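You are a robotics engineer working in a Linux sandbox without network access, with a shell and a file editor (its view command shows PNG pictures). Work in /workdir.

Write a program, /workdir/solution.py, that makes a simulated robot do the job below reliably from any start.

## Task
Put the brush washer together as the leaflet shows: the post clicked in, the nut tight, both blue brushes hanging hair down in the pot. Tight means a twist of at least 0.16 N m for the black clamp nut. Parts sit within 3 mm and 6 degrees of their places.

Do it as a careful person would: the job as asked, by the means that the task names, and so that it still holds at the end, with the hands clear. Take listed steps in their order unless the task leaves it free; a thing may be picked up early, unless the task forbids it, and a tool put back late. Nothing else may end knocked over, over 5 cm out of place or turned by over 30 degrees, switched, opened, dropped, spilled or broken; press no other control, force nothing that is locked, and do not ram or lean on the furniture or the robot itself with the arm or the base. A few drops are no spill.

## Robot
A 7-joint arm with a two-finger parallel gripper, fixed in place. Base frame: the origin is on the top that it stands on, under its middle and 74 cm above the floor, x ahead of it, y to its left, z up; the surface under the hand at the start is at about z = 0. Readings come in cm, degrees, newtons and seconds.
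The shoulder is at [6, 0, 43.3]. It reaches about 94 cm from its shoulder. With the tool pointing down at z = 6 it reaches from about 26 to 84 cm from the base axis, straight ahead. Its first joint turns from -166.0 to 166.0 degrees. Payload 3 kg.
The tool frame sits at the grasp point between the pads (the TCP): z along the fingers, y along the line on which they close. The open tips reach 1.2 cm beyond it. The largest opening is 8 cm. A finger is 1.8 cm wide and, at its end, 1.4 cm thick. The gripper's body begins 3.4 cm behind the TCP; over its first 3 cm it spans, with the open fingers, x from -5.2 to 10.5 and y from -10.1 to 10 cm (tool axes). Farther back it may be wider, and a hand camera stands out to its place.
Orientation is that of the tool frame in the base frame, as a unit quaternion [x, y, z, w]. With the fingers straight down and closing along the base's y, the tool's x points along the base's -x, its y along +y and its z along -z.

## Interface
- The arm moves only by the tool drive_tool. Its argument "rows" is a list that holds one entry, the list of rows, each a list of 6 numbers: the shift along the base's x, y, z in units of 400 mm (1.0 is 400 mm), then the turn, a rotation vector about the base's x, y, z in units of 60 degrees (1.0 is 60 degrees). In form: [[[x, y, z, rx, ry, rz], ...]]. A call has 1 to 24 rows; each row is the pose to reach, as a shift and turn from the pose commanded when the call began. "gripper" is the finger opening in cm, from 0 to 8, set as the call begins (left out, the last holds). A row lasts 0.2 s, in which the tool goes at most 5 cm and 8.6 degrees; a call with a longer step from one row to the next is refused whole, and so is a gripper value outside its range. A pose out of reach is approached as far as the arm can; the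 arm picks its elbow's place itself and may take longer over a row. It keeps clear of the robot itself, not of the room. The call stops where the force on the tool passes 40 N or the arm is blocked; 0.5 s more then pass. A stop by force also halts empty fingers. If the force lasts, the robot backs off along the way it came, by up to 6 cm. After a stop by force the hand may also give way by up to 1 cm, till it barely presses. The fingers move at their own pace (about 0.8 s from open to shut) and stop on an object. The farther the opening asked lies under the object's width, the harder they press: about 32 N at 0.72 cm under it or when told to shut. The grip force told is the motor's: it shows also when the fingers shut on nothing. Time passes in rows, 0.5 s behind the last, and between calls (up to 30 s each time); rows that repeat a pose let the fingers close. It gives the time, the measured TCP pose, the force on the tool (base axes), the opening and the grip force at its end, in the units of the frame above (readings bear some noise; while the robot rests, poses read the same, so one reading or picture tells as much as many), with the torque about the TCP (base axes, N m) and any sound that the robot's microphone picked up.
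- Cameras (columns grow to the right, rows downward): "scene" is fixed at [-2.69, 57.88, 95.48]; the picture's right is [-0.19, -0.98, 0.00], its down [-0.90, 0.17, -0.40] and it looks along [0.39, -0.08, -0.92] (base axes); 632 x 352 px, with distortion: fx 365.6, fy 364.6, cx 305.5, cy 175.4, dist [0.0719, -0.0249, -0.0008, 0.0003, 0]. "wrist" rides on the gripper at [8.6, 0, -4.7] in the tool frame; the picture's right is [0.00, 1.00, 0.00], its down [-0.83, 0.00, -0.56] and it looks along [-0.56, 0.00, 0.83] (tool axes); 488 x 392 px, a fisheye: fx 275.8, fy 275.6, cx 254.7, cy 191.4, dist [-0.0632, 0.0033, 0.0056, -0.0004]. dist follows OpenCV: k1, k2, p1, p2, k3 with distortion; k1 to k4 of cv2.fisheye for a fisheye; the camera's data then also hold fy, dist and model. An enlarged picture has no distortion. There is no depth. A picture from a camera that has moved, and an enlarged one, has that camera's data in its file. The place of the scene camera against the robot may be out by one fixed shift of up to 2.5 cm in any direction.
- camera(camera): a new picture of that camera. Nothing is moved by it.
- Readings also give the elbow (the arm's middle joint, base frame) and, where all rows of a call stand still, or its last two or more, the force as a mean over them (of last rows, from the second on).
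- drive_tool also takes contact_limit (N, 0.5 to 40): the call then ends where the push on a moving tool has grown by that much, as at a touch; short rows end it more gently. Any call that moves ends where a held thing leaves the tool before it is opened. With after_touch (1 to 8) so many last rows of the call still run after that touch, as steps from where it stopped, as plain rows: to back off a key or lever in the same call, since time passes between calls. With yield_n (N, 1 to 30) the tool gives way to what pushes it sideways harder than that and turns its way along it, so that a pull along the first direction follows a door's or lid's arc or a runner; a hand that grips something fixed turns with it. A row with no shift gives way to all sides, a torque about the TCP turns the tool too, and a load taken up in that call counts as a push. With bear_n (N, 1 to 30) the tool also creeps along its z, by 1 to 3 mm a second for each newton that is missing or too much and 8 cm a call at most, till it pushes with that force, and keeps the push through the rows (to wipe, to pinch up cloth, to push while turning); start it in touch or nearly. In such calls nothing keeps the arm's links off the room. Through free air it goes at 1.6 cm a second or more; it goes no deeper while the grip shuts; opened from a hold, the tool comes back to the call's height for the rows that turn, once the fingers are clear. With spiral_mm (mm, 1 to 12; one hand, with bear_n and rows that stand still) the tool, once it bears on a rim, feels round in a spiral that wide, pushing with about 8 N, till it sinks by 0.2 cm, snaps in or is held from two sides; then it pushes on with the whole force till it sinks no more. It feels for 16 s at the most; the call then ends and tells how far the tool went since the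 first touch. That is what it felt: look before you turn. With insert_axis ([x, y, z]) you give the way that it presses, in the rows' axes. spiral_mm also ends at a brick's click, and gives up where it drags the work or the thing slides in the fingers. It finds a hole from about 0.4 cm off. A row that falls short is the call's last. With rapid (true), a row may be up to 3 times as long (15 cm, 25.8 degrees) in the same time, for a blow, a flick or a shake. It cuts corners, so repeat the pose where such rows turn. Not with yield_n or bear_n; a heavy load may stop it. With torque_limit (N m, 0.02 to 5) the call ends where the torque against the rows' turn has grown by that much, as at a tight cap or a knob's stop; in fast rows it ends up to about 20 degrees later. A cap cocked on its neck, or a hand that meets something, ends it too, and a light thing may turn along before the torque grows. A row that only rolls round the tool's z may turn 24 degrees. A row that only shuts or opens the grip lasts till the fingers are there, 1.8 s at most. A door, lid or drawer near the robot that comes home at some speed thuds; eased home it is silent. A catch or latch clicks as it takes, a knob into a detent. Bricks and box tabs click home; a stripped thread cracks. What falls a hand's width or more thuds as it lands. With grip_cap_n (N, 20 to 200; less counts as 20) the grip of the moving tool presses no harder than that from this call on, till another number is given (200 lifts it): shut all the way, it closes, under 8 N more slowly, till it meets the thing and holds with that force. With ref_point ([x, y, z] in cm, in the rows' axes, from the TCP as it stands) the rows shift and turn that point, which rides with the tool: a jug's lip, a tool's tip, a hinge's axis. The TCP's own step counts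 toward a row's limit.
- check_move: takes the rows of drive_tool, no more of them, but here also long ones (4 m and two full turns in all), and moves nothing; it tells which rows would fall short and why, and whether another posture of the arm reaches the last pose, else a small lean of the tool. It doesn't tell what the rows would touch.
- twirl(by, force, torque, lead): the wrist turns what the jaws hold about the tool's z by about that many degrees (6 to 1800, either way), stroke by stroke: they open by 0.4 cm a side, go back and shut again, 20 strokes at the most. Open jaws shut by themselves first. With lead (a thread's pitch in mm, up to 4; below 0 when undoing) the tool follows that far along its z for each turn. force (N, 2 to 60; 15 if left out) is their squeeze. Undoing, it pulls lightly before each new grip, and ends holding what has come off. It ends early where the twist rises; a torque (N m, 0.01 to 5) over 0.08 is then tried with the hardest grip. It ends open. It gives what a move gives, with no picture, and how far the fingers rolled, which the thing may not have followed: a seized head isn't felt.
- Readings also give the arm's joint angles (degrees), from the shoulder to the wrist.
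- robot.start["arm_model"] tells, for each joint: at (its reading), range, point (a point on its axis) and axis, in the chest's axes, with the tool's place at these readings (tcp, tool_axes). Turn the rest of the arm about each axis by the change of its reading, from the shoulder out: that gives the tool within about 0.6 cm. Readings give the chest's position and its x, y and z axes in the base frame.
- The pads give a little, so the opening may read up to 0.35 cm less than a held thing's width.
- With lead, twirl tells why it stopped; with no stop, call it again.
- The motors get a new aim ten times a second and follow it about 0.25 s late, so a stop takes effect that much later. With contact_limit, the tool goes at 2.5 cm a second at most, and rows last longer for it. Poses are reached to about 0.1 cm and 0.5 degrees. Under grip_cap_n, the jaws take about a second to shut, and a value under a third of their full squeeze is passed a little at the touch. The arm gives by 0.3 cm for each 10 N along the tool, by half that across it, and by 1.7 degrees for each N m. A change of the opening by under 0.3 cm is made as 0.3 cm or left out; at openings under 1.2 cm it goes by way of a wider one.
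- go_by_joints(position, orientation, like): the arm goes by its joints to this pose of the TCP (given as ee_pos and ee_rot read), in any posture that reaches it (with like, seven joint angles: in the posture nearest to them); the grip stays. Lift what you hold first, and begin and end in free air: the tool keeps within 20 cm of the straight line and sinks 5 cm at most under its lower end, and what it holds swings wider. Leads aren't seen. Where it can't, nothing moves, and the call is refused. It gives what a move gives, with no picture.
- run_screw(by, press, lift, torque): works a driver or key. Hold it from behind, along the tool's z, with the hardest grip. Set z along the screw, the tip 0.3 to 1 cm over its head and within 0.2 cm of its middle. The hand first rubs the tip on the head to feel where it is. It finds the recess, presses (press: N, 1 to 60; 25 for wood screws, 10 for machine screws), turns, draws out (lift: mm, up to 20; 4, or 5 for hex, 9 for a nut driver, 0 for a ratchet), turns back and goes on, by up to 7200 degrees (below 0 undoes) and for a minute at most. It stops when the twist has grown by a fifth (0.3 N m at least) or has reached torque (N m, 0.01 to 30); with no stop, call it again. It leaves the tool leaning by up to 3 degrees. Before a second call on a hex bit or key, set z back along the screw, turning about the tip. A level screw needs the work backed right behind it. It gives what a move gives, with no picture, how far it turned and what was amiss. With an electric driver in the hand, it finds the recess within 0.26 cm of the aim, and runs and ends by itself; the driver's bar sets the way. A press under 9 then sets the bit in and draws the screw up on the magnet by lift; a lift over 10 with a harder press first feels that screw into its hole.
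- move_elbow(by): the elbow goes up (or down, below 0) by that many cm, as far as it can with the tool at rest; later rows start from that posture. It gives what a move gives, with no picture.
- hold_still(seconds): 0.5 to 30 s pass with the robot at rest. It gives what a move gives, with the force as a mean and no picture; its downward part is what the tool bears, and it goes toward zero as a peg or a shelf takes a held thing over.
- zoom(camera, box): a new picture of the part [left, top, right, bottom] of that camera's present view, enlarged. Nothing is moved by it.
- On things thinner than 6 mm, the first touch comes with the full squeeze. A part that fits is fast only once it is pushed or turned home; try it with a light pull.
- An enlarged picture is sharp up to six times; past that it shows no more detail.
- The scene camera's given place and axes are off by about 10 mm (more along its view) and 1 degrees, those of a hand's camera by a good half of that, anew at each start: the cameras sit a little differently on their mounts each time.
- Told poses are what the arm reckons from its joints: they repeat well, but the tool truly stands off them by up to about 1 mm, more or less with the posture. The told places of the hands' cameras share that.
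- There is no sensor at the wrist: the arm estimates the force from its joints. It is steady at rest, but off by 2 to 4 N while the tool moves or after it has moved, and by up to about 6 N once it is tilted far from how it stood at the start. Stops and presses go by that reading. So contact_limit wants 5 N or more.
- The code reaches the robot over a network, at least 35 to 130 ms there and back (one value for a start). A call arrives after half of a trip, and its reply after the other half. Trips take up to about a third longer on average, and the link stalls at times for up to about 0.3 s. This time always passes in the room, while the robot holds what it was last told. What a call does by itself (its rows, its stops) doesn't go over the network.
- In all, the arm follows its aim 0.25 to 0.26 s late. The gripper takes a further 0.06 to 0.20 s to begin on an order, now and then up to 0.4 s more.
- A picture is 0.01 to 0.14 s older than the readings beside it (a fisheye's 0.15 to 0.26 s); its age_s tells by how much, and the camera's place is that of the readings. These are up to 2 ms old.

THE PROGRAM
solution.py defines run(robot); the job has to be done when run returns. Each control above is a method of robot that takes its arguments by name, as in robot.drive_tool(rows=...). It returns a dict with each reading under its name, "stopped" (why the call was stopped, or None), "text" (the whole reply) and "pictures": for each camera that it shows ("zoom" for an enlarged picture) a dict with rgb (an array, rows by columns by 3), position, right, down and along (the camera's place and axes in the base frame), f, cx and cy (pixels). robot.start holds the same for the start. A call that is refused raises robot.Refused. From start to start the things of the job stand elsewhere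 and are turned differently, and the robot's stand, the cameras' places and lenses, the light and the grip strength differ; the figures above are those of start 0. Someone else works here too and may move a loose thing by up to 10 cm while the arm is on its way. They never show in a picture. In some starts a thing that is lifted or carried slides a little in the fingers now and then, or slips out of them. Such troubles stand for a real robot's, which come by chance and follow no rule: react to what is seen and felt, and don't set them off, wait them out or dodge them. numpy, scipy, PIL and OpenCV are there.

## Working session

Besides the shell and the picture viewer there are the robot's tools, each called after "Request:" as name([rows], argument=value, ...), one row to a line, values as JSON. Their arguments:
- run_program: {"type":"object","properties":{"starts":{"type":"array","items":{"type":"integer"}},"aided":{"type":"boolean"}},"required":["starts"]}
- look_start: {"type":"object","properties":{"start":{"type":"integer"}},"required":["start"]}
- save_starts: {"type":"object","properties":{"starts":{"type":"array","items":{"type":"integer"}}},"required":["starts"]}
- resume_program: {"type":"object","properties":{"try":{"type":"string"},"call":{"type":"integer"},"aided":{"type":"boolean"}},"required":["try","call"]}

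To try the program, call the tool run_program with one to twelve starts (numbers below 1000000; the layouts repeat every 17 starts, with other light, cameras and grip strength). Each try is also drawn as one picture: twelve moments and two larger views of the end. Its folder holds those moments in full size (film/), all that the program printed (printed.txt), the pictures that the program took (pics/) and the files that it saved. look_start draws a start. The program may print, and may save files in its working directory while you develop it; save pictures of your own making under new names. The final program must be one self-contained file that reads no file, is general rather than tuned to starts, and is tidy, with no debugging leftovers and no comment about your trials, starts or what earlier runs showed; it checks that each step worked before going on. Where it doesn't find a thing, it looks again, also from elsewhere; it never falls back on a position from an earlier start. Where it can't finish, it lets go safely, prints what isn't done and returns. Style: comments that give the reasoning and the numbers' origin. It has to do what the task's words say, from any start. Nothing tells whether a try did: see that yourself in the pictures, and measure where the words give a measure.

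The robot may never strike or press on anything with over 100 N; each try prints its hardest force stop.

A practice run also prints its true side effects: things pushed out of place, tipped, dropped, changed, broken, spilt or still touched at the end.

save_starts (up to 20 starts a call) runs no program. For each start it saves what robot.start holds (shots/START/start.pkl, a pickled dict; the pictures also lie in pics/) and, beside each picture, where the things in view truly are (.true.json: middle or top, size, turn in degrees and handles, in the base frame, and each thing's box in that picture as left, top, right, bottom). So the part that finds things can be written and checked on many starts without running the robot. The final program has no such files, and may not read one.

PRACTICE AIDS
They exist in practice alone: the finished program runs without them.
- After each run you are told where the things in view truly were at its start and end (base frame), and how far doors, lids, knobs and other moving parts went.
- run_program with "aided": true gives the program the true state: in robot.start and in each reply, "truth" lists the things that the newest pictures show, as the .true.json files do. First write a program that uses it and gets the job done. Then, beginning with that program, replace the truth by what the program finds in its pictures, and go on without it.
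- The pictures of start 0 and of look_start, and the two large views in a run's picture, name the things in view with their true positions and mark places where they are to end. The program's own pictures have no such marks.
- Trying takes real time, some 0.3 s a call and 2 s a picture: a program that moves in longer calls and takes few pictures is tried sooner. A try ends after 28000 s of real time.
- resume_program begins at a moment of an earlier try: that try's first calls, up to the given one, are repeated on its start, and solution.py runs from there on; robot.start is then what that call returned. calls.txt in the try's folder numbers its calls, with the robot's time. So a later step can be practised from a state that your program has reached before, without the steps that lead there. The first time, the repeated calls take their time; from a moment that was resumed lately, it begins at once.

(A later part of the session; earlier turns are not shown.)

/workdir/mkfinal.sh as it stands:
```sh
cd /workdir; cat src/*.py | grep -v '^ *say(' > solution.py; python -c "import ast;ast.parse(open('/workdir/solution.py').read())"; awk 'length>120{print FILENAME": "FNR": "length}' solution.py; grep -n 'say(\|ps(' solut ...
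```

```bash
cd /workdir && mkdir -p src_v8_drag && cp src/*.py src_v8_drag/ && cp src_v7/*.py src/ && sh mkfinal.sh && cp solution.py tmp/solution_clean_v7.py && sed -n 1,520p solution.py
```

```text
1866 solution.py
"""Puts the brush washer together in the leaflet's order: pot, sieve, post, hanger, nut, brushes.

The hand camera first surveys the table and is calibrated on the foot.  Each part is then measured
just before it is gripped, and again in the fingers above its place, by fitting its known edges to
the pictures.  It is set in under force limits and looked at once more before the next step begins.

Lengths are in cm, forces in N, angles in degrees (joint vectors in radians).  A pose is a 4x4
matrix in the base frame.
"""
import copy
import heapq
import itertools
from collections import Counter
from contextlib import suppress
from functools import cached_property
from typing import NamedTuple

import cv2
import numpy as np
from scipy import ndimage
from scipy.optimize import least_squares
from scipy.spatial.transform import Rotation


class Setback(Exception):
    """A step did not go as planned; it may be tried again after a fresh look."""


class NoWay(Setback):
    """No clear path leads to a pose."""


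# ---------------------------------------------------------------- poses

UP = np.array([0.0, 0.0, 1.0])
ITSELF = np.eye(4)
ANY_SPIN = tuple(range(0, 360, 30))


def shift(x=0.0, y=0.0, z=0.0):
    pose = np.eye(4)
    pose[:3, 3] = x, y, z
    return pose


def turn(x=0.0, y=0.0, z=0.0):
    """The pose that turns by this rotation vector."""
    pose = np.eye(4)
    pose[:3, :3] = cv2.Rodrigues(np.radians([x, y, z], dtype=float))[0]
    return pose


def inverse(pose):
    return np.linalg.inv(pose)


def carry(pose, points):
    """Points given in the frame of the pose, in the frame that the pose is given in."""
    return np.asarray(points, float) @ pose[:3, :3].T + pose[:3, 3]


def unit(vectors):
    return vectors / np.maximum(np.linalg.norm(vectors, axis=-1, keepdims=True), 1e-12)


def evenly(items, most):
    return items[np.linspace(0, len(items), min(most, len(items)), endpoint=False).astype(int)]


def heading(pose):
    return np.degrees(np.arctan2(pose[1, 0], pose[0, 0]))


def tilt(pose):
    return np.degrees(np.arccos(np.clip(pose[2, 2], -1, 1)))


def gap(a, b):
    return np.linalg.norm(a[:3, 3] - b[:3, 3])


def raised(pose, height):
    return shift(z=height) @ pose


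def backed(tool, distance):
    """The tool pose drawn back along its fingers."""
    return tool @ shift(z=-distance)


def rotation_vectors(matrices):
    """Rotation vectors (radians) of a stack of rotation matrices."""
    m = matrices
    axis = np.stack([m[..., 2, 1] - m[..., 1, 2], m[..., 0, 2] - m[..., 2, 0],
                     m[..., 1, 0] - m[..., 0, 1]], -1)
    angle = np.arctan2(np.linalg.norm(axis, axis=-1), np.trace(m, axis1=-2, axis2=-1) - 1)
    return unit(axis) * angle[..., None]


def fingers_down(yaw=0.0, lean=0.0):
    """Tool turned so that its camera side heads to yaw; a positive lean lifts the camera side."""
    return turn(z=yaw) @ turn(x=180) @ turn(y=lean)


# ---------------------------------------------------------------- shapes

def beyond(a, b):
    """Signed distance from a corner, given the signed distances from its two square faces."""
    return np.hypot(np.maximum(a, 0), np.maximum(b, 0)) + np.minimum(np.maximum(a, b), 0)


def along_lines(lines, spacing):
    """Points spread along straight lines, and the lines' direction at each."""
    points, ways = [], []
    for a, b in np.array(lines, float):
        count = int(np.clip(np.linalg.norm(b - a) / spacing, 1, 40))
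        points.append(a + (b - a) * ((np.arange(count)[:, None] + 1) / (count + 1)))
        ways.append(np.tile(unit(b - a), (count, 1)))
    return np.concatenate(points), np.concatenate(ways)


class Prism:
    """An upright convex solid between two heights.  One of no height is a hole's rim on a face."""

    def __init__(self, outline, bottom, top, colour=None):
        self.corners, self.bottom, self.top, self.colour = np.array(outline, float), bottom, top, colour
        normals = unit((np.roll(self.corners, -1, 0) - self.corners)[:, ::-1] * (1, -1))
        self.normals = np.r_[np.c_[normals, np.zeros(len(normals))], [UP, -UP]]
        self.offsets = np.r_[(normals * self.corners).sum(1), top, -bottom]

    def beside(self, points):
        return (points @ self.normals[:-2].T - self.offsets[:-2]).max(-1)

    def distance(self, points):
        return beyond(self.beside(points), np.maximum(self.bottom - points[..., 2], points[..., 2] - self.top))

    def edges(self, eye, spacing):
        rims = [np.c_[self.corners, np.full(len(self.corners), z)] for z in sorted({self.bottom, self.top})]
        lines = [line for rim in rims for line in zip(rim, np.roll(rim, -1, 0))]
        return along_lines(lines + (list(zip(*rims)) if len(rims) > 1 else []), spacing)

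    def hides(self, points, eye):
        """Whether the line from each point to the eye passes through it, not just along its skin."""
        slope = (eye - points) @ self.normals.T + 1e-9
        crossing = (self.offsets - 0.02 - points @ self.normals.T) / slope
        return np.where(slope < 0, crossing, 0).max(1).clip(0) < np.where(slope > 0, crossing, 1).min(1).clip(max=1)


def box(half_x, half_y, bottom, top, colour=None, x=0.0, y=0.0):
    return Prism([(x + a * half_x, y + b * half_y) for a, b in ((-1, -1), (1, -1), (1, 1), (-1, 1))],
                 bottom, top, colour)


class Rod(Prism):
    """A round upright solid.  One that runs on smoothly to a given radius at its top shows no rims."""

    def __init__(self, radius, bottom, top, colour=None, x=0.0, y=0.0, to=None):
        self.centre, self.radii = np.array([x, y, 0.0]), (radius, to or radius)
        self.smooth = to is not None
        super().__init__(self.ring(np.arange(16) * np.pi / 8, min(self.radii), 0)[:, :2], bottom, top, colour)

    def ring(self, angles, radius, z):
        return self.centre + np.c_[radius * np.cos(angles), radius * np.sin(angles), np.full(len(angles), z)]

    def beside(self, points):
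        return np.hypot(points[..., 0] - self.centre[0], points[..., 1] - self.centre[1]) - max(self.radii)

    def edges(self, eye, spacing):
        found, ends = [np.zeros((2, 0, 3))], list(zip(self.radii, (self.bottom, self.top)))
        for radius, z in () if self.smooth else dict.fromkeys(ends):
            angles = np.linspace(0, 2 * np.pi, int(np.clip(2 * np.pi * radius / spacing, 4, 90)), endpoint=False)
            found.append((self.ring(angles, radius, z), np.c_[-np.sin(angles), np.cos(angles), 0 * angles]))
        x, y, z = eye - self.centre
        if self.top > self.bottom:
            # Its sides show where a line from the eye just touches it, as wide as it is at the eye's height.
            wide = self.radii[0] + (self.radii[1] - self.radii[0]) * (z - self.bottom) / (self.top - self.bottom)
            if abs(wide) < np.hypot(x, y):
                angles = np.arctan2(y, x) + np.arccos(wide / np.hypot(x, y)) * np.array([-1, 1])
                found.append(along_lines(list(zip(*(self.ring(angles, *end) for end in ends))), spacing))
        return tuple(np.concatenate(each) for each in zip(*found))


def rim(radius, z, colour=None, x=0.0, y=0.0):
    return Rod(radius, z, z, colour, x, y)


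class Lines:
    """Straight edges that bound no solid."""
    bottom = top = 0

    def __init__(self, *lines):
        self.lines = lines

    def edges(self, eye, spacing):
        return along_lines(self.lines, spacing)


class Cup(Rod):
    """A rod that is open at its top, so that what is in it shows through its mouth."""

    def hides(self, points, eye):
        mouth = points + (eye - points) * ((self.top - points[:, 2:]) / (eye[2] - points[:, 2:] + 1e-9))
        return super().hides(points, eye) & (np.maximum(self.beside(points), self.beside(mouth)) > 0)


# ---------------------------------------------------------------- the parts
# Sizes were measured in close-up pictures.  The parts' own frames have z up as assembled, and:
#   foot    origin under its middle, x towards the round recess
#   pot, sieve, nut    origin under their middle
#   post    origin at the shoulder that sits on the foot
#   hanger  origin under its square hole, x towards the brush holes
#   brush   origin at the collar's face that rests on the hanger
#   page    origin at the middle of its lower edge, y up the page

FOOT_TOP, SOCKET_X, RECESS_X, RECESS_FLOOR = 1.8, -5.49, 2.5, 1.0
POT_FLOOR = 0.4
POST_SHOULDER, POST_TOP, POST_BOTTOM, BLOCK_TOP = 10.0, 12.0, -1.4, 2.0
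HANGER_TOP, HOLES = 1.0, ((8.0, -2.0), (8.0, 2.0))
NUT_BOSS, NUT_TOP, PITCH = 0.45, 1.3, 0.1
BRUSH_ON_REST, REST_FLOOR = 1.6, 0.4

SOLIDS = {
    "foot": [box(7.8, 5.2, 0, FOOT_TOP, "green"), rim(4.3, FOOT_TOP, x=RECESS_X),
             box(0.71, 0.71, FOOT_TOP, FOOT_TOP, x=SOCKET_X)],
    "pot": [Cup(4.2, 0.04, 6.04, "grey"), rim(4.09, 6.04), rim(4.09, POT_FLOOR)],
    "sieve": [Rod(3.05, 0.1, 1.0), Rod(3.6, 1.0, 1.35), rim(3.48, 1.4), Rod(0.3, 1.4, 5.37, to=0.3), rim(0.47, 5.37),
              Rod(0.47, 5.37, 5.57, to=0.7), Rod(0.7, 5.57, 7.05, to=0.7), rim(0.64, 7.13, "black")],
    "post": [box(0.6, 0.6, POST_BOTTOM, 0), box(0.8, 0.8, 0, POST_SHOULDER, "grey"),
             box(0.5, 0.5, POST_SHOULDER, 10.7), Rod(0.3, 10.9, POST_TOP)],
    "block": [box(3, 3, 0, BLOCK_TOP, "wood")],
    "hanger": [Prism([(-1.3, -1.3), (6.5, -3.2), (9.4, -3.2), (9.4, 3.2), (6.5, 3.2), (-1.3, 1.3)],
                     0, HANGER_TOP, "red"), box(0.53, 0.53, HANGER_TOP, HANGER_TOP),
               *(rim(0.48, HANGER_TOP, x=x, y=y) for x, y in HOLES)],
    "nut": [Rod(0.7, 0, NUT_BOSS), rim(1.38, NUT_BOSS), Rod(1.38, NUT_BOSS, NUT_TOP, to=1.33),
            rim(1.33, NUT_TOP, "black"), rim(0.32, NUT_TOP)],
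    "brush": [Rod(0.375, -3.8, 0, "blue"), rim(0.685, 0), Rod(0.685, 0, 2.3, "black", to=0.685),
              Rod(0.685, 2.3, 3.0, to=0.42), rim(0.42, 3.0), Rod(0.375, 3.0, 4.9, "blue", to=0.375),
              Rod(0.375, 4.9, 8.37, "blue", to=0.205), rim(0.205, 8.37), Rod(0.315, -6.0, -3.8, to=0.375),
              rim(0.315, -6.0), Rod(0.36, -6.75, -6.0, "brown", to=0.315), Rod(0.03, -8.45, -6.75, "brown", to=0.36)],
    "rest": [box(3.9, 4.3, 0, REST_FLOOR), box(3.9, 0.5, 0, 1.3, y=-3.8), box(3.9, 0.5, 0, 1.3, y=3.8)],
    # The clear edges of a finger's black pad, in the tool's axes from the middle of its face.
    "pad": [Lines([(0.87, 0.2, 0.86), (0.87, 0.93, 0.86)], [(0.87, 0.93, 0.86), (0.87, 0.94, -0.7)],
                  [(0.67, 0.785, -0.7), (-0.74, 0.785, -0.7)], [(-0.74, 0.1, -0.7), (-0.74, 0.73, -0.7)])],
    # The plate that the robot is bolted to, above the table; the arm's base and trunk; the camera's pole.
    "robot": [box(18, 17.6, 6.5, 10.2, x=-3, y=4.3), box(11.5, 9.5, 0, 24, x=1.5), Rod(7.5, 24, 45, x=6),
              Rod(3.2, 10, 120, x=-16.1, y=17.2)],
    "wall": [box(300, 10, 0, 200, y=10)],
    "skirting": [box(70, 0.1, 0, 0)],
    # Until the parts are found, anything as tall as the post in its block may stand anywhere.
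    "unknown": [box(200, 200, 0, BLOCK_TOP + POST_TOP)],
    # The leaflet's page with its largest drawings, and the folded card that bears it.
    "page": [Prism([(6.6, 3.2), (12.2, 2.2), (12.2, 6.4), (6.6, 5.4)], 0, 0, "red"),
             box(5.1, 3.4, 0, 0, x=10.1, y=4.3), box(21, 14.85, 0, 0, y=14.85), box(20.3, 4.4, 0, 0, y=13.7),
             Prism([(-18.9, 21.4), (-12.2, 19.9), (-10.3, 22.3), (-16.8, 24.0)], 0, 0, "green"),
             box(1.2, 0.4, 0, 0, "red", -15.0, 15.6), box(1.3, 0.4, 0, 0, "red", -10.8, 6.0),
             box(0.8, 0.5, 0, 0, "green", 5.9, 1.6), box(0.8, 0.5, 0, 0, "green", 5.9, 7.0)],
    "leaflet": [Prism([(0, 0), (19.3, 0), (13.4, 26.5)], -21, 21)],
}
PAGE_SLOPE = turn(x=63.2)
LEAFLET_OF_PAGE = inverse(PAGE_SLOPE) @ turn(z=90) @ turn(x=90)

# Where the parts belong, in the foot's frame.
SEAT = {"pot": shift(RECESS_X, 0, RECESS_FLOOR),
        "sieve": shift(RECESS_X, 0, RECESS_FLOOR + POT_FLOOR),
        "post": shift(SOCKET_X, 0, FOOT_TOP),
        "hanger": shift(SOCKET_X, 0, FOOT_TOP + POST_SHOULDER),
        "nut": shift(SOCKET_X, 0, FOOT_TOP + POST_SHOULDER + HANGER_TOP)}


ROUND = ("pot", "sieve", "nut")
SUPPORTS = ("foot", "block", "pot")      # a fallen part may come to lie on these
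ON_REST = shift(z=BRUSH_ON_REST) @ turn(x=90)
# The tilts at which each part can lie on the table, the handiest first.
TILTS = {"pot": (0, 90), "sieve": (0, 117), "post": (90,), "hanger": (0,), "nut": (0, 90, 180), "brush": (90,)}


def kind(name):
    """'brush 1' and 'brush 2' are both of the kind 'brush'."""
    return name.split()[0]


def bodies(name):
    """The solids of a thing, without the rims drawn on them."""
    return [solid for solid in SOLIDS[kind(name)] if solid.top > solid.bottom]


def rests(name):
    """The poses in which a part can lie on a table at height zero."""
    points = np.concatenate([Prism.edges(solid, UP, 0.1)[0] for solid in bodies(name)])
    return [raised(turn(x=angle), -carry(turn(x=angle), points)[:, 2].min(initial=0)) for angle in TILTS[kind(name)]]


def load_of(held):
    """Balls (x, y, z, radius) along the edges of a held part, to keep it clear of things."""
    points = [carry(hold, Prism.edges(solid, UP, 1.0)[0]) for name, hold in held.items() for solid in bodies(name)]
    points = evenly(np.concatenate([np.zeros((0, 3)), *points]), 70)
    return np.c_[points, np.full(len(points), 0.1)]


def middle_of(name, pose):
    return load_of({name: pose})[:, :3].mean(0)


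def apart(name, a, b):
    """How far a part's middle in one pose is from that in another."""
    return np.linalg.norm(middle_of(name, a) - middle_of(name, b))


class World(dict):
    """The last seen pose of each thing, by name."""

    def __init__(self):
        super().__init__(robot=ITSELF)
        self.table = 0.0

    def but(self, *names):
        """The things that may hide the named ones."""
        return {name: pose for name, pose in self.items() if name not in (*names, "unknown", "wall", "rest")}

    def distance(self, points, skip=()):
        """How far each point is from the nearest thing; negative inside one."""
        nearest = np.full(points.shape[:-1], 99.0) if "table" in skip else points[..., 2] - self.table
        for name, pose in self.items():
            if name not in skip:
                local = carry(inverse(pose), points)
                for solid in bodies(name):
                    nearest = np.minimum(nearest, solid.distance(local))
        return nearest


# ---------------------------------------------------------------- the arm's shape, postures and paths

FINGER_REACH, FINGER_HALF = 1.2, 0.9     # the tips beyond the TCP, and half a finger's width
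WIDE_OPEN = 8.0

# The hand as balls in the tool frame: body, the block on its back, camera and stalk, flange, wrist.
HAND_BALLS = np.array(
    [(x, y, -4.4, 1.0) for x in (-2, 0, 2) for y in np.linspace(-9.1, 9.1, 11)]
    + [(0, y, z, 3.1) for y in (-7.2, -3.6, 0, 3.6, 7.2) for z in (-6.8, -11.0)]
    + [(-4.2, y, z, 1.0) for y in (-1.2, 1.2) for z in (-4.6, -7.2)]
    + [(9.0, 0, -5.3, 2.1), (6.3, 0, -6.8, 1.2), (4.0, 0, -7.8, 1.2)]
    + [(0, 0, -13.7, 5.0), (0, 0, -19.5, 5.5), (0, 0, -23.5, 5.5)])
HAND_MARGIN, ARM_MARGIN = 0.5, 1.5       # least room; the elbow's place is less certain than the hand's
CEILING = 62.0                           # higher up, near the first joint's axis, the arm swings round as it likes


def finger_balls(opening):
    half = opening / 2
    one = [(x, half + y, z, 0.45) for x in (-0.5, 0.5) for y in (0.45, 0.95) for z in (0.75, -0.3)]
    one = np.array(one + [(0, half + 1.4, -1.5, 0.9), (0, half + 1.9, -2.8, 0.9)])
    return np.r_[one, one * (1, -1, 1, 1)]


class Planner:
    """Kinematics from the arm's model, and the choice of postures and paths that keep clear."""

    def __init__(self, start, world):
        model, axes = start["arm_model"], np.array(start["chest axes"])
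        self.world = world
        self.zero = np.radians(model["at"])
        self.low, self.high = np.radians(model["range"]).T
        self.points = np.array(model["point"]) @ axes + start["chest position"]
        self.axes = unit(np.array(model["axis"]) @ axes)
        self.cross = np.cross(np.eye(3), self.axes[:, None])
        self.tool = shift(*(np.array(model["tcp"]) @ axes + start["chest position"]))
        self.tool[:3, :3] = Rotation.from_matrix((np.array(model["tool_axes"]) @ axes).T).as_matrix()
        self.shoulder = self.points[1]
        self.random = np.random.default_rng(0)

    def forward(self, joints):
        """Tool poses, and each joint's point and axis, for a stack of postures."""
        count = len(joints)
        pose = np.tile(np.eye(4), (count, 1, 1))
        points, axes = np.zeros((2, count, 7, 3))
        for j, (point, axis, cross) in enumerate(zip(self.points, self.axes, self.cross)):
            points[:, j] = pose[:, :3, :3] @ point + pose[:, :3, 3]
            axes[:, j] = pose[:, :3, :3] @ axis
            angle = (joints[:, j] - self.zero[j])[:, None, None]
            pose[:, :3, :3] = pose[:, :3, :3] @ (np.eye(3) + np.sin(angle) * cross
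                                                 + (1 - np.cos(angle)) * (cross @ cross))
            pose[:, :3, 3] = points[:, j] - pose[:, :3, :3] @ point
        return pose @ self.tool, points, axes

    def solve(self, poses, joints, rounds=45, relax=1.0):
        """Damped least-squares postures for the poses, and whether each is reached.

        With relax, the spare freedom draws the joints off their ends and the elbow upright."""
        arm = 30.0                       # cm that count as much as one radian
        middle, half = (self.low + self.high) / 2, (self.high - self.low) / 2
        for count in range(rounds + 1):
            now, points, axes = self.forward(joints)
            error = np.c_[(poses[:, :3, 3] - now[:, :3, 3]) / arm,
                          rotation_vectors(poses[:, :3, :3] @ now[:, :3, :3].swapaxes(1, 2))]
            if count == rounds:
                return joints, np.linalg.norm(error, axis=1) * arm < 0.1
            columns = np.concatenate([np.cross(axes, now[:, None, :3, 3] - points) / arm, axes], 2)
            jacobian = columns.swapaxes(1, 2)
            drift = -0.3 * ((joints - middle) / half) ** 9
            drift[:, 2] -= 0.05 * joints[:, 2]
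            drift *= relax * (count < rounds - 8)
            wanted = error[..., None] - jacobian @ drift[..., None]
            step = drift + (columns @ np.linalg.solve(jacobian @ columns + 1e-3 * np.eye(6), wanted))[..., 0]
            step /= np.maximum(np.abs(step).max(1, keepdims=True) / 0.4, 1)
            joints = np.clip(joints + step, self.low + 0.04, self.high - 0.04)

    def room(self, poses, balls, skip=()):
        """The least distance between the things and balls that ride on each of the poses."""
        centres = balls[:, :3] @ poses[:, :3, :3].swapaxes(1, 2) + poses[:, None, :3, 3]
        return (self.world.distance(centres, skip) - balls[:, 3]).min(1)

    def arm_room(self, points, axes):
        """The same for elbow, forearm and wrist, whose strut lies to one side of the sixth joint."""
        elbow, wrist, along, side = points[:, 3], points[:, 4], axes[:, 4], axes[:, 5]
        centres = np.stack([elbow, wrist - 30 * along, wrist - 22 * along, wrist - 14 * along + 7 * side,
                            wrist - 7 * along + 8 * side, wrist + 7 * side, wrist], 1)
        return (self.world.distance(centres) - (8, 6.5, 6, 4.5, 4.5, 5.5, 6)).min(1)

    def strain(self, joints):
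        """A cost for postures near a joint's end, near the stretched arm or with the elbow swung out."""
        spare = np.degrees(np.minimum(joints - self.low, self.high - joints))
        stretch = np.maximum(60 - np.degrees(joints[:, 3]), 0)       # the arm is straight at 27
        return ((np.maximum(15 - spare, 0) / 7) ** 2).sum(1) + (stretch / 11) ** 2 \
            + 0.4 * np.abs(joints[:, 2]) + 0.2 * np.abs(joints[:, 4])

    def rate(self, moves, joints, opening, skip=(), load=np.zeros((0, 4))):
        """Costs (inf where it can't be done) and first postures of moves, each a run of tool poses.

        The fingers, and a load, may touch the things named in skip."""
        moves = np.array(moves)
        count, steps = moves.shape[:2]
        flat = moves.reshape(-1, 4, 4)
        room = self.room(flat, HAND_BALLS) - HAND_MARGIN
        fingers = self.room(flat, np.r_[finger_balls(opening), load], skip)
        room = np.minimum(room, np.where(fingers > 0, 1.5 + fingers, -1)).reshape(count, steps).min(1)
        costs, postures = np.full(count, np.inf), np.zeros((count, 7))
        free = np.flatnonzero(room > 0)
        if not len(free):
            return costs, postures

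        # Seeds: the wrist straight or rolled to either side, the last joint at either side of its middle.
        seeds = np.array([(0, 0.3, 0, 2.1, roll, 0.6 + 0.3 * abs(roll), last)
                          for roll in (0, 1.3, -1.3) for last in (-2.4, -0.8, 0.8)])
        index = np.repeat(free, len(seeds))
        trial = np.tile(seeds, (len(free), 1))
        wrist = moves[index, -1, :3, 3] - 20 * moves[index, -1, :3, 2] - self.shoulder
        trial[:, 0] = np.arctan2(wrist[:, 1], wrist[:, 0])
        trial, reached = self.solve(moves[index, steps // 2], trial)
        index, trial = index[reached], trial[reached]
        if not len(index):
            return costs, postures
        first, reached = self.solve(moves[index, 0], trial, 15, 0)
        trial, strain, least = first, 0, room[index]
        for step in range(steps):
            trial, there = self.solve(moves[index, step], trial, 10, 0)
            reached &= there
            strain = np.maximum(strain, self.strain(trial))
            least = np.minimum(least, self.arm_room(*self.forward(trial)[1:]) - ARM_MARGIN)
        cost = strain + 0.5 * np.maximum(3 - least, 0) ** 2 + 0.15 * np.abs(first - joints).sum(1)
        for i in np.flatnonzero(reached & (least > 0)):
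            if cost[i] < costs[index[i]]:
                costs[index[i]], postures[index[i]] = cost[i], first[i]
        return costs, postures

    def path(self, start, goal, balls):
        """Postures from start to goal between which the joints can run evenly without touching."""
        def room(joints):
            poses, points, axes = self.forward(joints)
            return np.minimum(self.room(poses, balls), self.arm_room(points, axes) - 1), poses

        ends = np.array([start, goal])
        end_room, end_poses = room(ends)

        def clear(a, b, margin):
            # The margin wanted on the way narrows to what there is at the two ends.
            joints = np.linspace(a, b, int(np.abs(a - b).max() / 0.03) + 3)
            found, poses = room(joints)
            away = np.linalg.norm(poses[:, None, :3, 3] - end_poses[:, :3, 3], axis=2)
            return (found >= np.minimum(margin, (end_room - 0.2 * np.abs(end_room) - 0.1 + 0.15 * away).min(1))).all()

        # Stations on the way: both ends lifted, and postures with the hand high and drawn in.
        lifts = np.array([raised(pose, height) for pose in end_poses for height in (6, 13, 22)])
        lifted, reached = self.solve(lifts, np.repeat(ends, 3, 0), 20, 0)
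        mix = self.random.random((45, 1))
        loose = start * mix + goal * (1 - mix) + self.random.normal(0, 0.25, (45, 7))
        loose[:, 1] -= self.random.uniform(0.1, 0.8, 45)
        own = np.repeat(ends, 4, 0)
        own[:, 1] -= np.tile((0.1, 0.2, 0.35, 0.55), 2)
        stations = np.clip(np.r_[lifted[reached], own, loose], self.low + 0.1, self.high - 0.1)
        spare, poses = room(stations)
        nodes = np.r_[ends, stations[(spare > 3) & (poses[:, 2, 3] < CEILING)]]
        lengths = np.linalg.norm((nodes[:, None] - nodes) * (1.5, 1.5, 1, 1, 0.6, 0.6, 0.3), axis=2)
        for margin in (4.0, 2.0):
            queue, done = [(0.0, 0.0, [0])], set()
            while queue:
                _, length, route = heapq.heappop(queue)
                here = route[-1]
                if here in done or (len(route) > 1 and not clear(nodes[route[-2]], nodes[here], margin)):
                    continue
                if here == 1:
                    return nodes[route]
                done.add(here)
                for other in set(range(len(nodes))) - done:
                    further = length + lengths[here, other] + 0.1
                    heapq.heappush(queue, (further + lengths[other, 1], further, route + [other]))
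        raise NoWay("there is no clear way for the arm")


# ---------------------------------------------------------------- moving

class Arm:
    """Moves the robot and keeps track of its last readings and of the pose last commanded."""

    def __init__(self, robot, planner):
        self.robot, self.planner = robot, planner
        self.opening = WIDE_OPEN
        self.held = {}                   # the held part's pose in the tool frame, by its name
        self.heard = ""
        self.note(robot.start)
        self.aim = self.pose
```

```bash
cd /workdir && sed -n 520,1020p solution.py
```

```text
    def note(self, reply):
        self.reply = reply
        self.pose = shift(*reply["ee_pos"])
        self.pose[:3, :3] = Rotation.from_quat(reply["ee_rot"]).as_matrix()
        self.joints = np.radians(reply["joint angles"])
        self.width = reply["width"]
        self.force = np.array(reply.get("mean force", reply["wrist_force"]))
        self.heard += " " + str(reply.get("heard", ""))
        # The thinnest grip, on the pot's wall, still reads 0.3 cm.
        if self.held and (self.width < 0.15 or "left the tool" in str(reply["stopped"])):
            self.aim = self.pose
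            raise Setback(f"the {self.held.popitem()[0]} slipped out of the fingers")
        return reply

    def holding(self, tool):
        """Where the held part is, by its name, if the tool is at that pose."""
        return {name: tool @ hold for name, hold in self.held.items()}

    @property
    def carried(self):
        return self.holding(self.pose)

    @property
    def load(self):
        return load_of(self.held)

    def rows_to(self, goal, fractions):
        move = (goal[:3, 3] - self.aim[:3, 3]) / 40
        spin = np.degrees(rotation_vectors(goal[:3, :3] @ self.aim[:3, :3].T)) / 60
        return [[(np.r_[move, spin] * fraction).tolist() for fraction in fractions]]

    def line(self, goal, step=3.0, rest=0, **options):
        """Goes straight to the pose, step cm a row, and rests there; False if it was stopped."""
        while True:
            angle = np.degrees(np.linalg.norm(rotation_vectors(goal[:3, :3] @ self.aim[:3, :3].T)))
            count = max(int(np.ceil(max(gap(goal, self.aim) / step, angle / 6))), 1)
            now = min(count, 24 - rest)
            fractions = [(i + 1) / count for i in range(now)] + [1.0] * (rest if now == count else 0)
            rows = self.rows_to(goal, fractions)
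            if self.note(self.robot.drive_tool(rows=rows, **options))["stopped"]:
                self.aim = self.pose
                return False
            if now == count:
                self.aim = goal
                return True
            last = np.array(rows[0][-1])
            position = self.aim[:3, 3] + 40 * last[:3]
            self.aim = turn(*(60 * last[3:])) @ self.aim
            self.aim[:3, 3] = position

    def wobble(self, goal, radius):
        """Goes to the pose in three level circles round the straight way, as one feels for a tight fit."""
        steps = np.arange(1, 25)
        rows = np.array(self.rows_to(goal, steps / 24))
        rows[0, :-1, :2] += radius / 40 * np.c_[np.cos(steps * np.pi / 4), np.sin(steps * np.pi / 4)][:-1]
        stopped = self.note(self.robot.drive_tool(rows=rows.tolist(), contact_limit=15))["stopped"]
        self.aim = self.pose if stopped else goal

    def grip(self, opening):
        self.opening = opening
        self.note(self.robot.drive_tool(rows=[[[0.0] * 6]], gripper=opening))

    def travel(self, goal, posture):
        """Goes to the pose, in that posture, by a path that keeps clear of everything known."""
        route = self.planner.path(self.joints, posture, np.r_[HAND_BALLS, finger_balls(self.width), self.load])
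        # Short legs keep the robot's own joint motion near the one that was checked.
        legs = np.concatenate([np.linspace(a, b, int(np.abs((b - a) * (1, 1, 1, 1, 1, 1, 0.5)).max() / 0.8) + 2)[1:]
                               for a, b in zip(route, route[1:])])
        poses = self.planner.forward(legs)[0]
        poses[-1] = goal
        for pose, joints in zip(poses, legs):
            try:
                reply = self.robot.go_by_joints(
                    position=pose[:3, 3].tolist(), like=np.degrees(joints).tolist(),
                    orientation=Rotation.from_matrix(pose[:3, :3]).as_quat().tolist())
            except self.robot.Refused as refusal:
                raise NoWay(f"the arm refused its way ({refusal})")
            self.note(reply)
            self.aim = self.pose if reply["stopped"] else pose
            if reply["stopped"] or gap(self.pose, pose) > 1:
                raise Setback(f"the arm was stopped on its way ({reply['stopped']})")

    def go(self, stations, drawbacks=0.0):
        """Travels to the best of the poses; tells which, or None if none can be reached."""
        if not len(stations):
            return None
        costs, postures = self.planner.rate([[pose] for pose in stations], self.joints, self.width, load=self.load)
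        for choice in np.argsort(costs + drawbacks)[:min(np.isfinite(costs).sum(), 4)]:
            with suppress(NoWay):
                self.travel(stations[choice], postures[choice])
                return choice
        return None


# ---------------------------------------------------------------- pictures

def nudge(x):
    """The small change of pose given as a shift and a rotation vector."""
    return shift(*x[:3]) @ turn(*x[3:6])


def hand_solids(width):
    """What the hand hides from its own camera, in the tool frame: pads, their holders and the body."""
    fingers = [box(half_x, (outer - inner) / 2, back, front, y=side * (width + inner + outer) / 2)
               for side in (-1, 1)
               for half_x, inner, outer, back, front in ((1.0, -0.05, 1.5, -1.3, 1.3), (1.1, 0.5, 3.0, -3.4, -0.6))]
    return fingers + [box(1.5, 10.2, -12, -3.55)]


def colours_of(rgb):
    """Maps, 0 to 1, of how well each pixel has the colours of the parts.  The bare table counts as white."""
    rgb = cv2.GaussianBlur(rgb.astype(np.float32), (0, 0), 0.7)
    least = rgb.min(2)
    low, high = np.percentile(least, (70, 95))
    red, green, blue = np.moveaxis(rgb / np.maximum(rgb[(least >= low) & (least <= high)].mean(0), 1), 2, 0)
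    light = (red + green + blue) / 3 + 0.02
    warm, yellow = (red - green) / light, (green - blue) / light

    def ramp(values, none, full):
        return np.clip((values - none) / (full - none), 0, 1)

    # The limits lie between what the parts, and the floor and furniture, showed under many lights.
    return {"green": ramp(warm, -0.02, -0.15) * ramp(yellow, -0.25, -0.1), "red": ramp(warm, 0.35, 0.7),
            "blue": ramp(yellow, -0.1, -0.35), "wood": ramp(yellow, 0.1, 0.17) * ramp(warm, 0.6, 0.35) * (warm > 0),
            "black": ramp(light, 0.6, 0.35) * ramp(np.hypot(warm, yellow), 0.4, 0.2),
            "brown": ramp(warm, 0.08, 0.25), "grey": ramp(np.hypot(warm, yellow), 0.25, 0.12)}


class View:
    """A picture of the hand camera, with the tool's pose and what the hand hid at that time."""

    def __init__(self, picture, tool, mount, width):
        self.picture, self.tool, self.mount, self.width = picture, tool, mount, width
        self.size = np.array(picture["rgb"].shape[1::-1])
        self.fisheye = "dist" in picture     # an enlargement has no distortion
        self.hand = hand_solids(width)

    @cached_property
    def image(self):
        # The square root evens out the grain between dark and bright.
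        return cv2.GaussianBlur(np.sqrt(self.picture["rgb"].astype(np.float32) / 255), (0, 0), 0.7)

    @cached_property
    def colours(self):
        return colours_of(self.picture["rgb"])

    @property
    def camera(self):
        return self.tool @ self.mount

    def project(self, points):
        """Pixels of points in the camera's frame."""
        lens = self.picture
        if not self.fisheye:
            return lens["f"] * points[..., :2] / np.maximum(points[..., 2:], 0.1) + (lens["cx"], lens["cy"])
        side = np.hypot(points[..., 0], points[..., 1]) + 1e-9
        angle = np.arctan2(side, points[..., 2])
        bent = angle * np.polyval([*lens["dist"][::-1], 1], angle ** 2) / side
        # The fisheye counts from the corner of its first pixel, the arrays from that pixel's middle.
        return points[..., :2] * bent[..., None] * (lens["f"], lens["fy"]) + (lens["cx"] - 0.5, lens["cy"] - 0.5)

    def pixels(self, points):
        return self.project(carry(inverse(self.camera), points))

    def covers(self, pixels):
        """Whether pixels lie in the picture, and off the fisheye's dark corners."""
        inside = ((pixels > 3) & (pixels < self.size - 4)).all(-1)
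        if self.fisheye:
            inside &= np.linalg.norm(pixels - (self.picture["cx"], self.picture["cy"]), axis=-1) < FISHEYE_RIM
        return inside

    def shows(self, points, things):
        """Whether points are in the picture and not behind the hand or one of the things."""
        seen = self.covers(self.pixels(points))
        screens = [(self.tool, self.hand)] + [(pose, bodies(name)) for name, pose in things.items()]
        for pose, solids in screens:
            back = inverse(pose)
            local, eye = carry(back, points), carry(back, self.camera[:3, 3])
            for solid in solids:
                seen &= ~solid.hides(local, eye)
        return seen

    def open_to(self, things):
        """The map of a fisheye's pixels that neither the hand nor one of the things covers."""
        lens = self.picture
        columns, rows = (np.linspace(1, side - 2, side // 3) for side in self.size)
        bent = (np.stack(np.meshgrid(columns, rows), -1).reshape(-1, 2) - (lens["cx"], lens["cy"])) / lens["f"]
        angle = wanted = np.linalg.norm(bent, axis=1, keepdims=True)
        for _ in range(6):
            angle = wanted / np.polyval([*lens["dist"][::-1], 1], angle ** 2)
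        far = carry(self.camera, 300 * np.c_[np.sin(angle) * unit(bent), np.cos(angle)])
        mask = self.shows(far, things).reshape(len(rows), len(columns)).astype(np.uint8)
        return cv2.erode(cv2.resize(mask, tuple(self.size), interpolation=cv2.INTER_NEAREST), np.ones((5, 5)))

    def edge_map(self, blur):
        """For each pixel the edge near it, as a vector of twice its angle, about 1 long if it is clear."""
        down, right = (slope - cv2.GaussianBlur(slope, (0, 0), 4) for slope in np.gradient(self.image, axis=(0, 1)))
        xx, xy, yy = (right * right).sum(2), (right * down).sum(2), (down * down).sum(2)
        doubled = np.stack([xx - yy, 2 * xy], -1) / (xx + yy + FAINT ** 2)[..., None]
        return cv2.GaussianBlur(doubled, (0, 0), blur) * np.hypot(1, 0.6 * blur)

    def outline(self, name, pose, things, spacing=None):
        """The edges of a thing that should show: points and directions, in its own frame."""
        eye = carry(inverse(pose), self.camera[:3, 3])
        spacing = spacing or 5 * np.linalg.norm(eye) / self.picture["f"]      # five pixels
        points, ways = (np.concatenate(each) for each in
                        zip(*(solid.edges(eye, spacing) for solid in SOLIDS[kind(name)])))
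        seen = self.shows(carry(pose, points), {**things, name: pose})
        return points[seen], ways[seen]

    def across(self, points, ways):
        """Pixels of edge points given in the camera's frame, and the directions square to the edges."""
        pixels = self.project(points)
        return pixels, unit(self.project(points + 0.02 * ways) - pixels)[..., ::-1] * (-1, 1)

    def seek(self, pixels, normals, reach):
        """Offsets along the normals to the best edge within reach pixels, and that edge's contrast."""
        steps = np.linspace(-1, 1, 25) * (reach + 1)
        stride = steps[1] - steps[0]
        spots = (pixels[:, None, None] + normals[:, None, None] * steps[:, None, None]
                 + normals[:, None, None, ::-1] * (-1, 1) * np.arange(-2, 3)[:, None]).astype(np.float32)
        spots = spots.reshape(len(pixels), -1, 2)
        profile = cv2.remap(self.image, spots, None, cv2.INTER_LINEAR, borderMode=cv2.BORDER_REPLICATE)
        profile = profile.reshape(len(pixels), len(steps), 5, 3).mean(2)
        slope = np.linalg.norm(np.gradient(profile, axis=1), axis=2) / min(stride, 1)
        before, here, after = slope[:, :-2], slope[:, 1:-1], slope[:, 2:]
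        # Of several edges a near one is preferred, unless it is much fainter.
        merit = ((here >= before) & (here > after)) * here * np.exp(-2 * (steps[1:-1] / reach) ** 2)
        best = np.arange(len(pixels)), merit.argmax(1)
        fine = 0.5 * (before - after)[best] / np.minimum((before - 2 * here + after)[best], -1e-9)
        return steps[1:-1][best[1]] + stride * fine.clip(-1, 1), here[best] * (merit[best] > 0)


FISHEYE_RIM = 255                        # pixels from the middle
CROWD = 25                               # edge points of one direction that count in full
FAINT = 0.012                            # an edge's least slope per pixel, about twice the grain's


def fit(views, place, spread, reach, things):
    """Finds the unknowns that lay the edges of things on those in the pictures.

    place(x, view) gives the things' poses by name, and the camera's pose.  The unknowns are expected
    within spread of zero, the edges within reach cm of where they then lie.  Also gives the share of
    the edges that were found."""
    spread = np.array(spread, float)
    x = np.zeros(len(spread))
    outlines = [{name: view.outline(name, pose, {**things, **poses}) for name, pose in poses.items()}
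                for view in views for poses in [place(x, view)[0]]]
    used = [(view, outline) for view, outline in zip(views, outlines) if sum(len(p) for p, _ in outline.values()) > 5]
    if not used:
        return x, 0.0

    def seen(x, view, outline):
        poses, camera = place(x * spread, view)
        frames = {name: inverse(camera) @ pose for name, pose in poses.items()}
        return (np.concatenate([carry(frames[name], points) for name, (points, _) in outline.items()]),
                np.concatenate([ways @ frames[name][:3, :3].T for name, (_, ways) in outline.items()]))

    for scale in reach * 0.62 ** np.arange(8):
        normal, pull, found, total = np.eye(len(x)), -x, 0, 0
        for view, outline in used:
            points, ways = seen(x, view, outline)
            pixels, normals = view.across(points, ways)
            per_cm = view.picture["f"] / np.median(np.linalg.norm(points, axis=1))
            span = max(scale * per_cm, 2.0)
            offsets, contrast = view.seek(pixels, normals, span)
            slopes = np.stack([((view.project(seen(x + 0.01 * step, view, outline)[0]) - pixels) * normals).sum(1)
                               for step in np.eye(len(x))], 1) / 0.01
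            # Edges that run alike tell much the same, so those of a rare direction are worth more.
            worth = np.minimum(CROWD / ((normals @ normals.T) ** 32).sum(1), 1)
            # Neighbouring points err alike, so each counts as good to a pixel or to 0.2 mm only.
            error = max(1.0, 0.02 * per_cm, span / 3)
            weights = worth * np.clip(contrast / FAINT - 0.7, 0, 2) / 2 / (1 + (2 * offsets / error) ** 2) / error ** 2
            normal += slopes.T @ (slopes * weights[:, None])
            pull += slopes.T @ (offsets * weights)
            found += worth @ ((contrast > FAINT) & (np.abs(offsets) < max(1.0, 0.03 * per_cm)))
            total += worth.sum()
        x = x + np.linalg.solve(normal, pull)
    # A handful of points proves little, however well they fit.
    return x * spread, found / (total + 10)


# ---------------------------------------------------------------- finding things

class Looks:
    """What a thing shows to an eye, in its own frame: edges, and spots of known colour."""

    def __init__(self, parts, eye, seen=None):
        """parts gives the poses of the thing's parts by name; seen tells which points nothing else hides."""
        def shown(points):
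            hidden = [solid.hides(carry(inverse(pose), points), carry(inverse(pose), eye))
                      for name, pose in parts.items() for solid in bodies(name)]
            return ~np.any(hidden + [np.zeros(len(points), bool) if seen is None else ~seen(points)], 0)

        points, ways, self.spots = [], [], []
        for name, pose in parts.items():
            for solid in SOLIDS[kind(name)]:
                edge, way = solid.edges(carry(inverse(pose), eye), 0.4)
                keep = shown(carry(pose, edge))
                points.append(carry(pose, edge[keep]))
                ways.append(way[keep] @ pose[:3, :3].T)
                if solid.colour and keep.any():
                    inward = edge[keep] + 0.4 * (edge[keep].mean(0) - edge[keep])
                    self.spots += [(solid.colour, spot) for spot in carry(pose, evenly(inward, 8))]
        self.points, self.ways = evenly(np.concatenate(points), 120), evenly(np.concatenate(ways), 120)


def pick_out(image, pixels):
    """The image's values at the pixels, and zero outside it."""
    flat = pixels.reshape(-1, 2).astype(np.float32)
    values = [cv2.remap(image, chunk[None], None, cv2.INTER_NEAREST)[0]
              for chunk in np.array_split(flat, len(flat) // 30000 + 1)]
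    return np.concatenate(values).reshape(*pixels.shape[:-1], *image.shape[2:])


class Scene:
    """Wide pictures, less what the hand and the screens hide in them.

    If an earlier scene is given, only what is new since then counts."""

    def __init__(self, views, screens, earlier=None):
        self.screens, self.earlier = screens, earlier
        self.views = [(view, view.open_to(screens)) for view in views if view.fisheye]

    @cached_property
    def bustle(self):
        """For each picture a map, 0 to 1, of how busy it is with edges."""
        return [cv2.GaussianBlur(mask * np.linalg.norm(view.edge_map(0.8), axis=2), (0, 0), 2.5)
                for view, mask in self.views]

    def shade(self, points, maps, unseen=0.0):
        """For each point the mean of the maps, over the pictures that show it."""
        seen, total = np.zeros((2, *points.shape[:-1]))
        for (view, mask), values in zip(self.views, maps):
            pixels = view.pixels(points)
            seen += pick_out(mask, pixels)
            total += pick_out(mask * values, pixels)
        return np.where(seen > 0, total / np.maximum(seen, 1), unseen)

    def novelty(self, points):
        """How much busier it is at the points than it was: about 0.4 on a thing that has come to lie there."""
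        return self.shade(points, self.bustle) - self.earlier.shade(points, self.earlier.bustle, 1.0)

    def likeness(self, looks, poses, grain, most=120):
        """For each pose, up to 1, how well the pictures show the thing there, give or take grain cm."""
        points, ways = (evenly(each, most).astype(np.float32) for each in (looks.points, looks.ways))
        spots = [looks.spots[i] for i in evenly(np.arange(len(looks.spots)), most // 2)]
        edge, edge_seen, paint, paint_seen = np.zeros((4, len(poses)))
        for view, mask in self.views:
            frames = (inverse(view.camera) @ poses).astype(np.float32)
            turns, origins = frames[:, :3, :3].swapaxes(1, 2), frames[:, None, :3, 3]
            pixels, normals = view.across(points @ turns + origins, ways @ turns)
            blur = 0.4 * grain * view.picture["f"] / np.median(np.linalg.norm(origins, axis=2))
            doubled, seen = pick_out(view.edge_map(max(blur, 0.8)), pixels), pick_out(mask, pixels)
            x, y = np.moveaxis(normals, -1, 0)
            edge += (seen * (doubled[..., 0] * (x * x - y * y) + doubled[..., 1] * 2 * x * y).clip(-0.3, 1)).mean(1)
            edge_seen += seen.mean(1)
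            for colour, spot in spots:
                pixel = view.project(spot @ turns + origins[:, 0])
                seen = pick_out(mask, pixel) / len(spots)
                paint += seen * pick_out(view.colours[colour], pixel)
                paint_seen += seen
        # What only a part of one picture bears out counts for less than what several agree on.
        scores = edge.clip(0) / (edge_seen + 0.3) * (paint / (paint_seen + 0.1) if spots else 1)
        if self.earlier:
            points = evenly(points, most // 3) @ poses[:, :3, :3].swapaxes(1, 2) + poses[:, None, :3, 3]
            scores *= np.clip(self.novelty(points).clip(0).mean(1) / 0.3, 0, 1)
        return scores

    def polish(self, looks, poses, grain, spread, axes=np.eye(3)):
        """The likeliest pose, and its likeness, in an ever finer random search round the given ones.

        spread tells how far to search along and about each of the axes."""
        random = np.random.default_rng(0)
        for scale in (1, 0.4, 0.16):
            poses = np.resize(poses[:100], (1500, 4, 4))
            moves = random.normal(size=(1500, 6)) * spread * scale
            moves[:100] = 0
            poses[:, :3, 3] += moves[:, :3] @ axes.T
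            poses[:, :3, :3] = Rotation.from_rotvec(moves[:, 3:] @ axes.T, degrees=True).as_matrix() @ poses[:, :3, :3]
            scores = self.likeness(looks, poses, grain * np.sqrt(scale))
            poses = poses[np.argsort(-scores)]
        return poses[0], scores.max()

    def search(self, parts, resting, world, middle, reach, grain=0.5):
        """The likeliest pose, and its likeness, of a thing on the table within reach of a middle.

        resting is its pose on a table at height 0, but for where it stands and how it is turned."""
        looks = Looks(parts, carry(inverse(resting), 60 * UP))
        spins = not set(parts) <= set(ROUND) or abs(resting[2, 2]) < 0.99
        # Only where the pictures show the colour of its first spot can that spot be.
        colour, anchor = looks.spots[0]
        anchor = carry(resting, anchor)
        steps = np.arange(-reach, reach + grain, grain)
        places = np.stack(np.meshgrid(middle[0] + steps, middle[1] + steps, anchor[2] + world.table), -1).reshape(-1, 3)
        places = places[self.shade(places, [view.colours[colour] for view, _ in self.views]) > 0.3]
        places = places[world.distance(places, {"table", "unknown"} | (set(world) - set(self.screens))) > 0.4]
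        if not len(places):
            return None, 0.0
        radius = np.linalg.norm((carry(resting, looks.points) - anchor)[:, :2], axis=1).mean()
        yaws = np.linspace(0, 360, int(2 * np.pi * radius / grain) if spins else 1, endpoint=False)
        turned = np.array([turn(z=yaw) @ shift(*-anchor) @ resting for yaw in yaws])
        if self.earlier:
            places = places[np.argsort(-self.novelty(places))[:60000 // len(yaws)]]
        places = evenly(places, 200000 // len(yaws))
        poses = np.repeat(turned, len(places), 0)
        poses[:, :3, 3] += np.tile(places, (len(yaws), 1))
        poses = poses[np.argsort(-self.likeness(looks, poses, grain, 16))[:2500]]
        poses = poses[np.argsort(-self.likeness(looks, poses, grain))]
        return self.polish(looks, poses, grain, np.array([0.6, 0.6, 0, 0, 0, 35 * spins / radius]) * grain)

    def tumble(self, parts, pose):
        """The likeliest pose near a level one, for a thing that may lean on something."""
        looks = Looks(parts, carry(inverse(pose), pose[:3, 3] + 60 * UP))
        for grain in (1.0, 0.5):
            pose, _ = self.polish(looks, [pose], grain, np.array([1, 1, 1, 13, 13, 13]) * grain)
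        return pose


def calibrate(views, foot, world):
    """The camera's true place on the hand, and the foot's pose, from pictures of the foot from many sides."""
    corners = np.c_[SOLIDS["foot"][0].corners, np.full(4, FOOT_TOP)]
    # The foot lies flat on the table, at height zero; the camera is off by about 0.5 cm and 0.7 degrees.
    spread = np.array([2, 2, 0.04, 0.03, 0.03, 4, 0.5, 0.5, 0.5, 0.7, 0.7, 0.7])
    sightings = []
    for view in views:
        pose, score = Scene([view], {}).search({"foot": ITSELF}, ITSELF, world, foot[:2, 3], 12)
        if score > 0.25 and pose[:3, 0] @ foot[:3, 0] > 0.95:
            x, _ = fit([view], lambda x, v: ({"foot": pose @ nudge(x)}, v.camera), [1, 1, 1, 1, 1, 2], 0.6, {})
            sightings.append((view, view.pixels(carry(pose @ nudge(x), corners))))

    def misses(x):
        pose, slip = foot @ nudge(x * spread), nudge((x * spread)[6:])
        return np.concatenate([x] + [(view.project(carry(inverse(view.camera @ slip) @ pose, corners)) - pixels).ravel()
                                     for view, pixels in sightings])

    # The foot tells how the camera is turned.  The finger pads, so much nearer, tell where it sits.
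    of_pads = [copy.copy(view) for view in views]
    for view in of_pads:
        view.hand = []

    def place(x, view):
        pads = {f"pad {side}": view.tool @ np.diag([1, side, 1, 1]) @ shift(y=view.width / 2) for side in (1, -1)}
        return pads if view in of_pads else {"foot": foot @ nudge(x)}, view.camera @ slip @ nudge(x[6:])

    x = least_squares(misses, np.zeros(12), loss="soft_l1").x * spread
    foot, slip = foot @ nudge(x), nudge(x[6:])
    for reach in (0.4, 0.2):
        x, share = fit(views + of_pads, place, spread, reach, {})
        foot, slip = foot @ nudge(x), slip @ nudge(x[6:])
    return views[0].mount @ slip, foot, share

# ---------------------------------------------------------------- the hand camera

def camera_pose(picture):
    pose = shift(*picture["position"])
    pose[:3, :3] = Rotation.from_matrix(np.c_[picture["right"], picture["down"], picture["along"]]).as_matrix()
    return pose


class Eye:
    """Takes pictures with the hand camera and measures things in them."""

    def __init__(self, robot, arm):
        self.robot, self.arm = robot, arm
        self.told = inverse(arm.pose) @ camera_pose(robot.start["pictures"]["wrist"])
        self.mount = self.told.copy()    # shared by all views, so that calibrating it corrects them all

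    def look(self):
        # A picture is older than the readings, so the arm has to stand for a moment.
        self.arm.note(self.robot.hold_still(seconds=0.5))
        picture = self.robot.camera(camera="wrist")["pictures"]["wrist"]
        # The camera's axes are told with more digits than the tool's.
        tool = camera_pose(picture) @ inverse(self.told)
        tool[:3, 3] = self.arm.pose[:3, 3]
        return View(picture, tool, self.mount, self.arm.width)

    def closer(self, view, parts, pose, things):
        """The view and, if the parts are small in it, an enlargement of them."""
        poses = {name: pose @ at for name, at in parts.items()}
        pixels = np.concatenate([view.pixels(carry(at, view.outline(name, at, {**things, **poses})[0]))
                                 for name, at in poses.items()])
        if len(pixels) < 10:
            return [view]
        # Past six times an enlargement shows no more detail.
        half = max(np.ptp(pixels, axis=0).max() / 2 + 10, view.size[0] / 12)
        if half > 0.42 * view.size[1]:
            return [view]
        middle = np.clip((pixels.min(0) + pixels.max(0)) / 2, half, view.size - half)
        corners = np.r_[middle - half, middle + half].astype(int).tolist()
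        picture = self.robot.zoom(camera="wrist", box=corners)["pictures"]["zoom"]
        return [view, View(picture, view.tool, self.mount, self.arm.width)]

    def would_see(self, tool, parts, things):
        """How many cm of the parts' edges a picture from that tool pose would show."""
        view = View(self.robot.start["pictures"]["wrist"], tool, self.mount, self.arm.width)
        things = {**things, **parts, **self.arm.holding(tool)}
        return sum(len(view.outline(name, pose, things, 0.5)[0]) / 2 for name, pose in parts.items())

    def facing(self, point, yaw, lean, distance, off=15.0):
```

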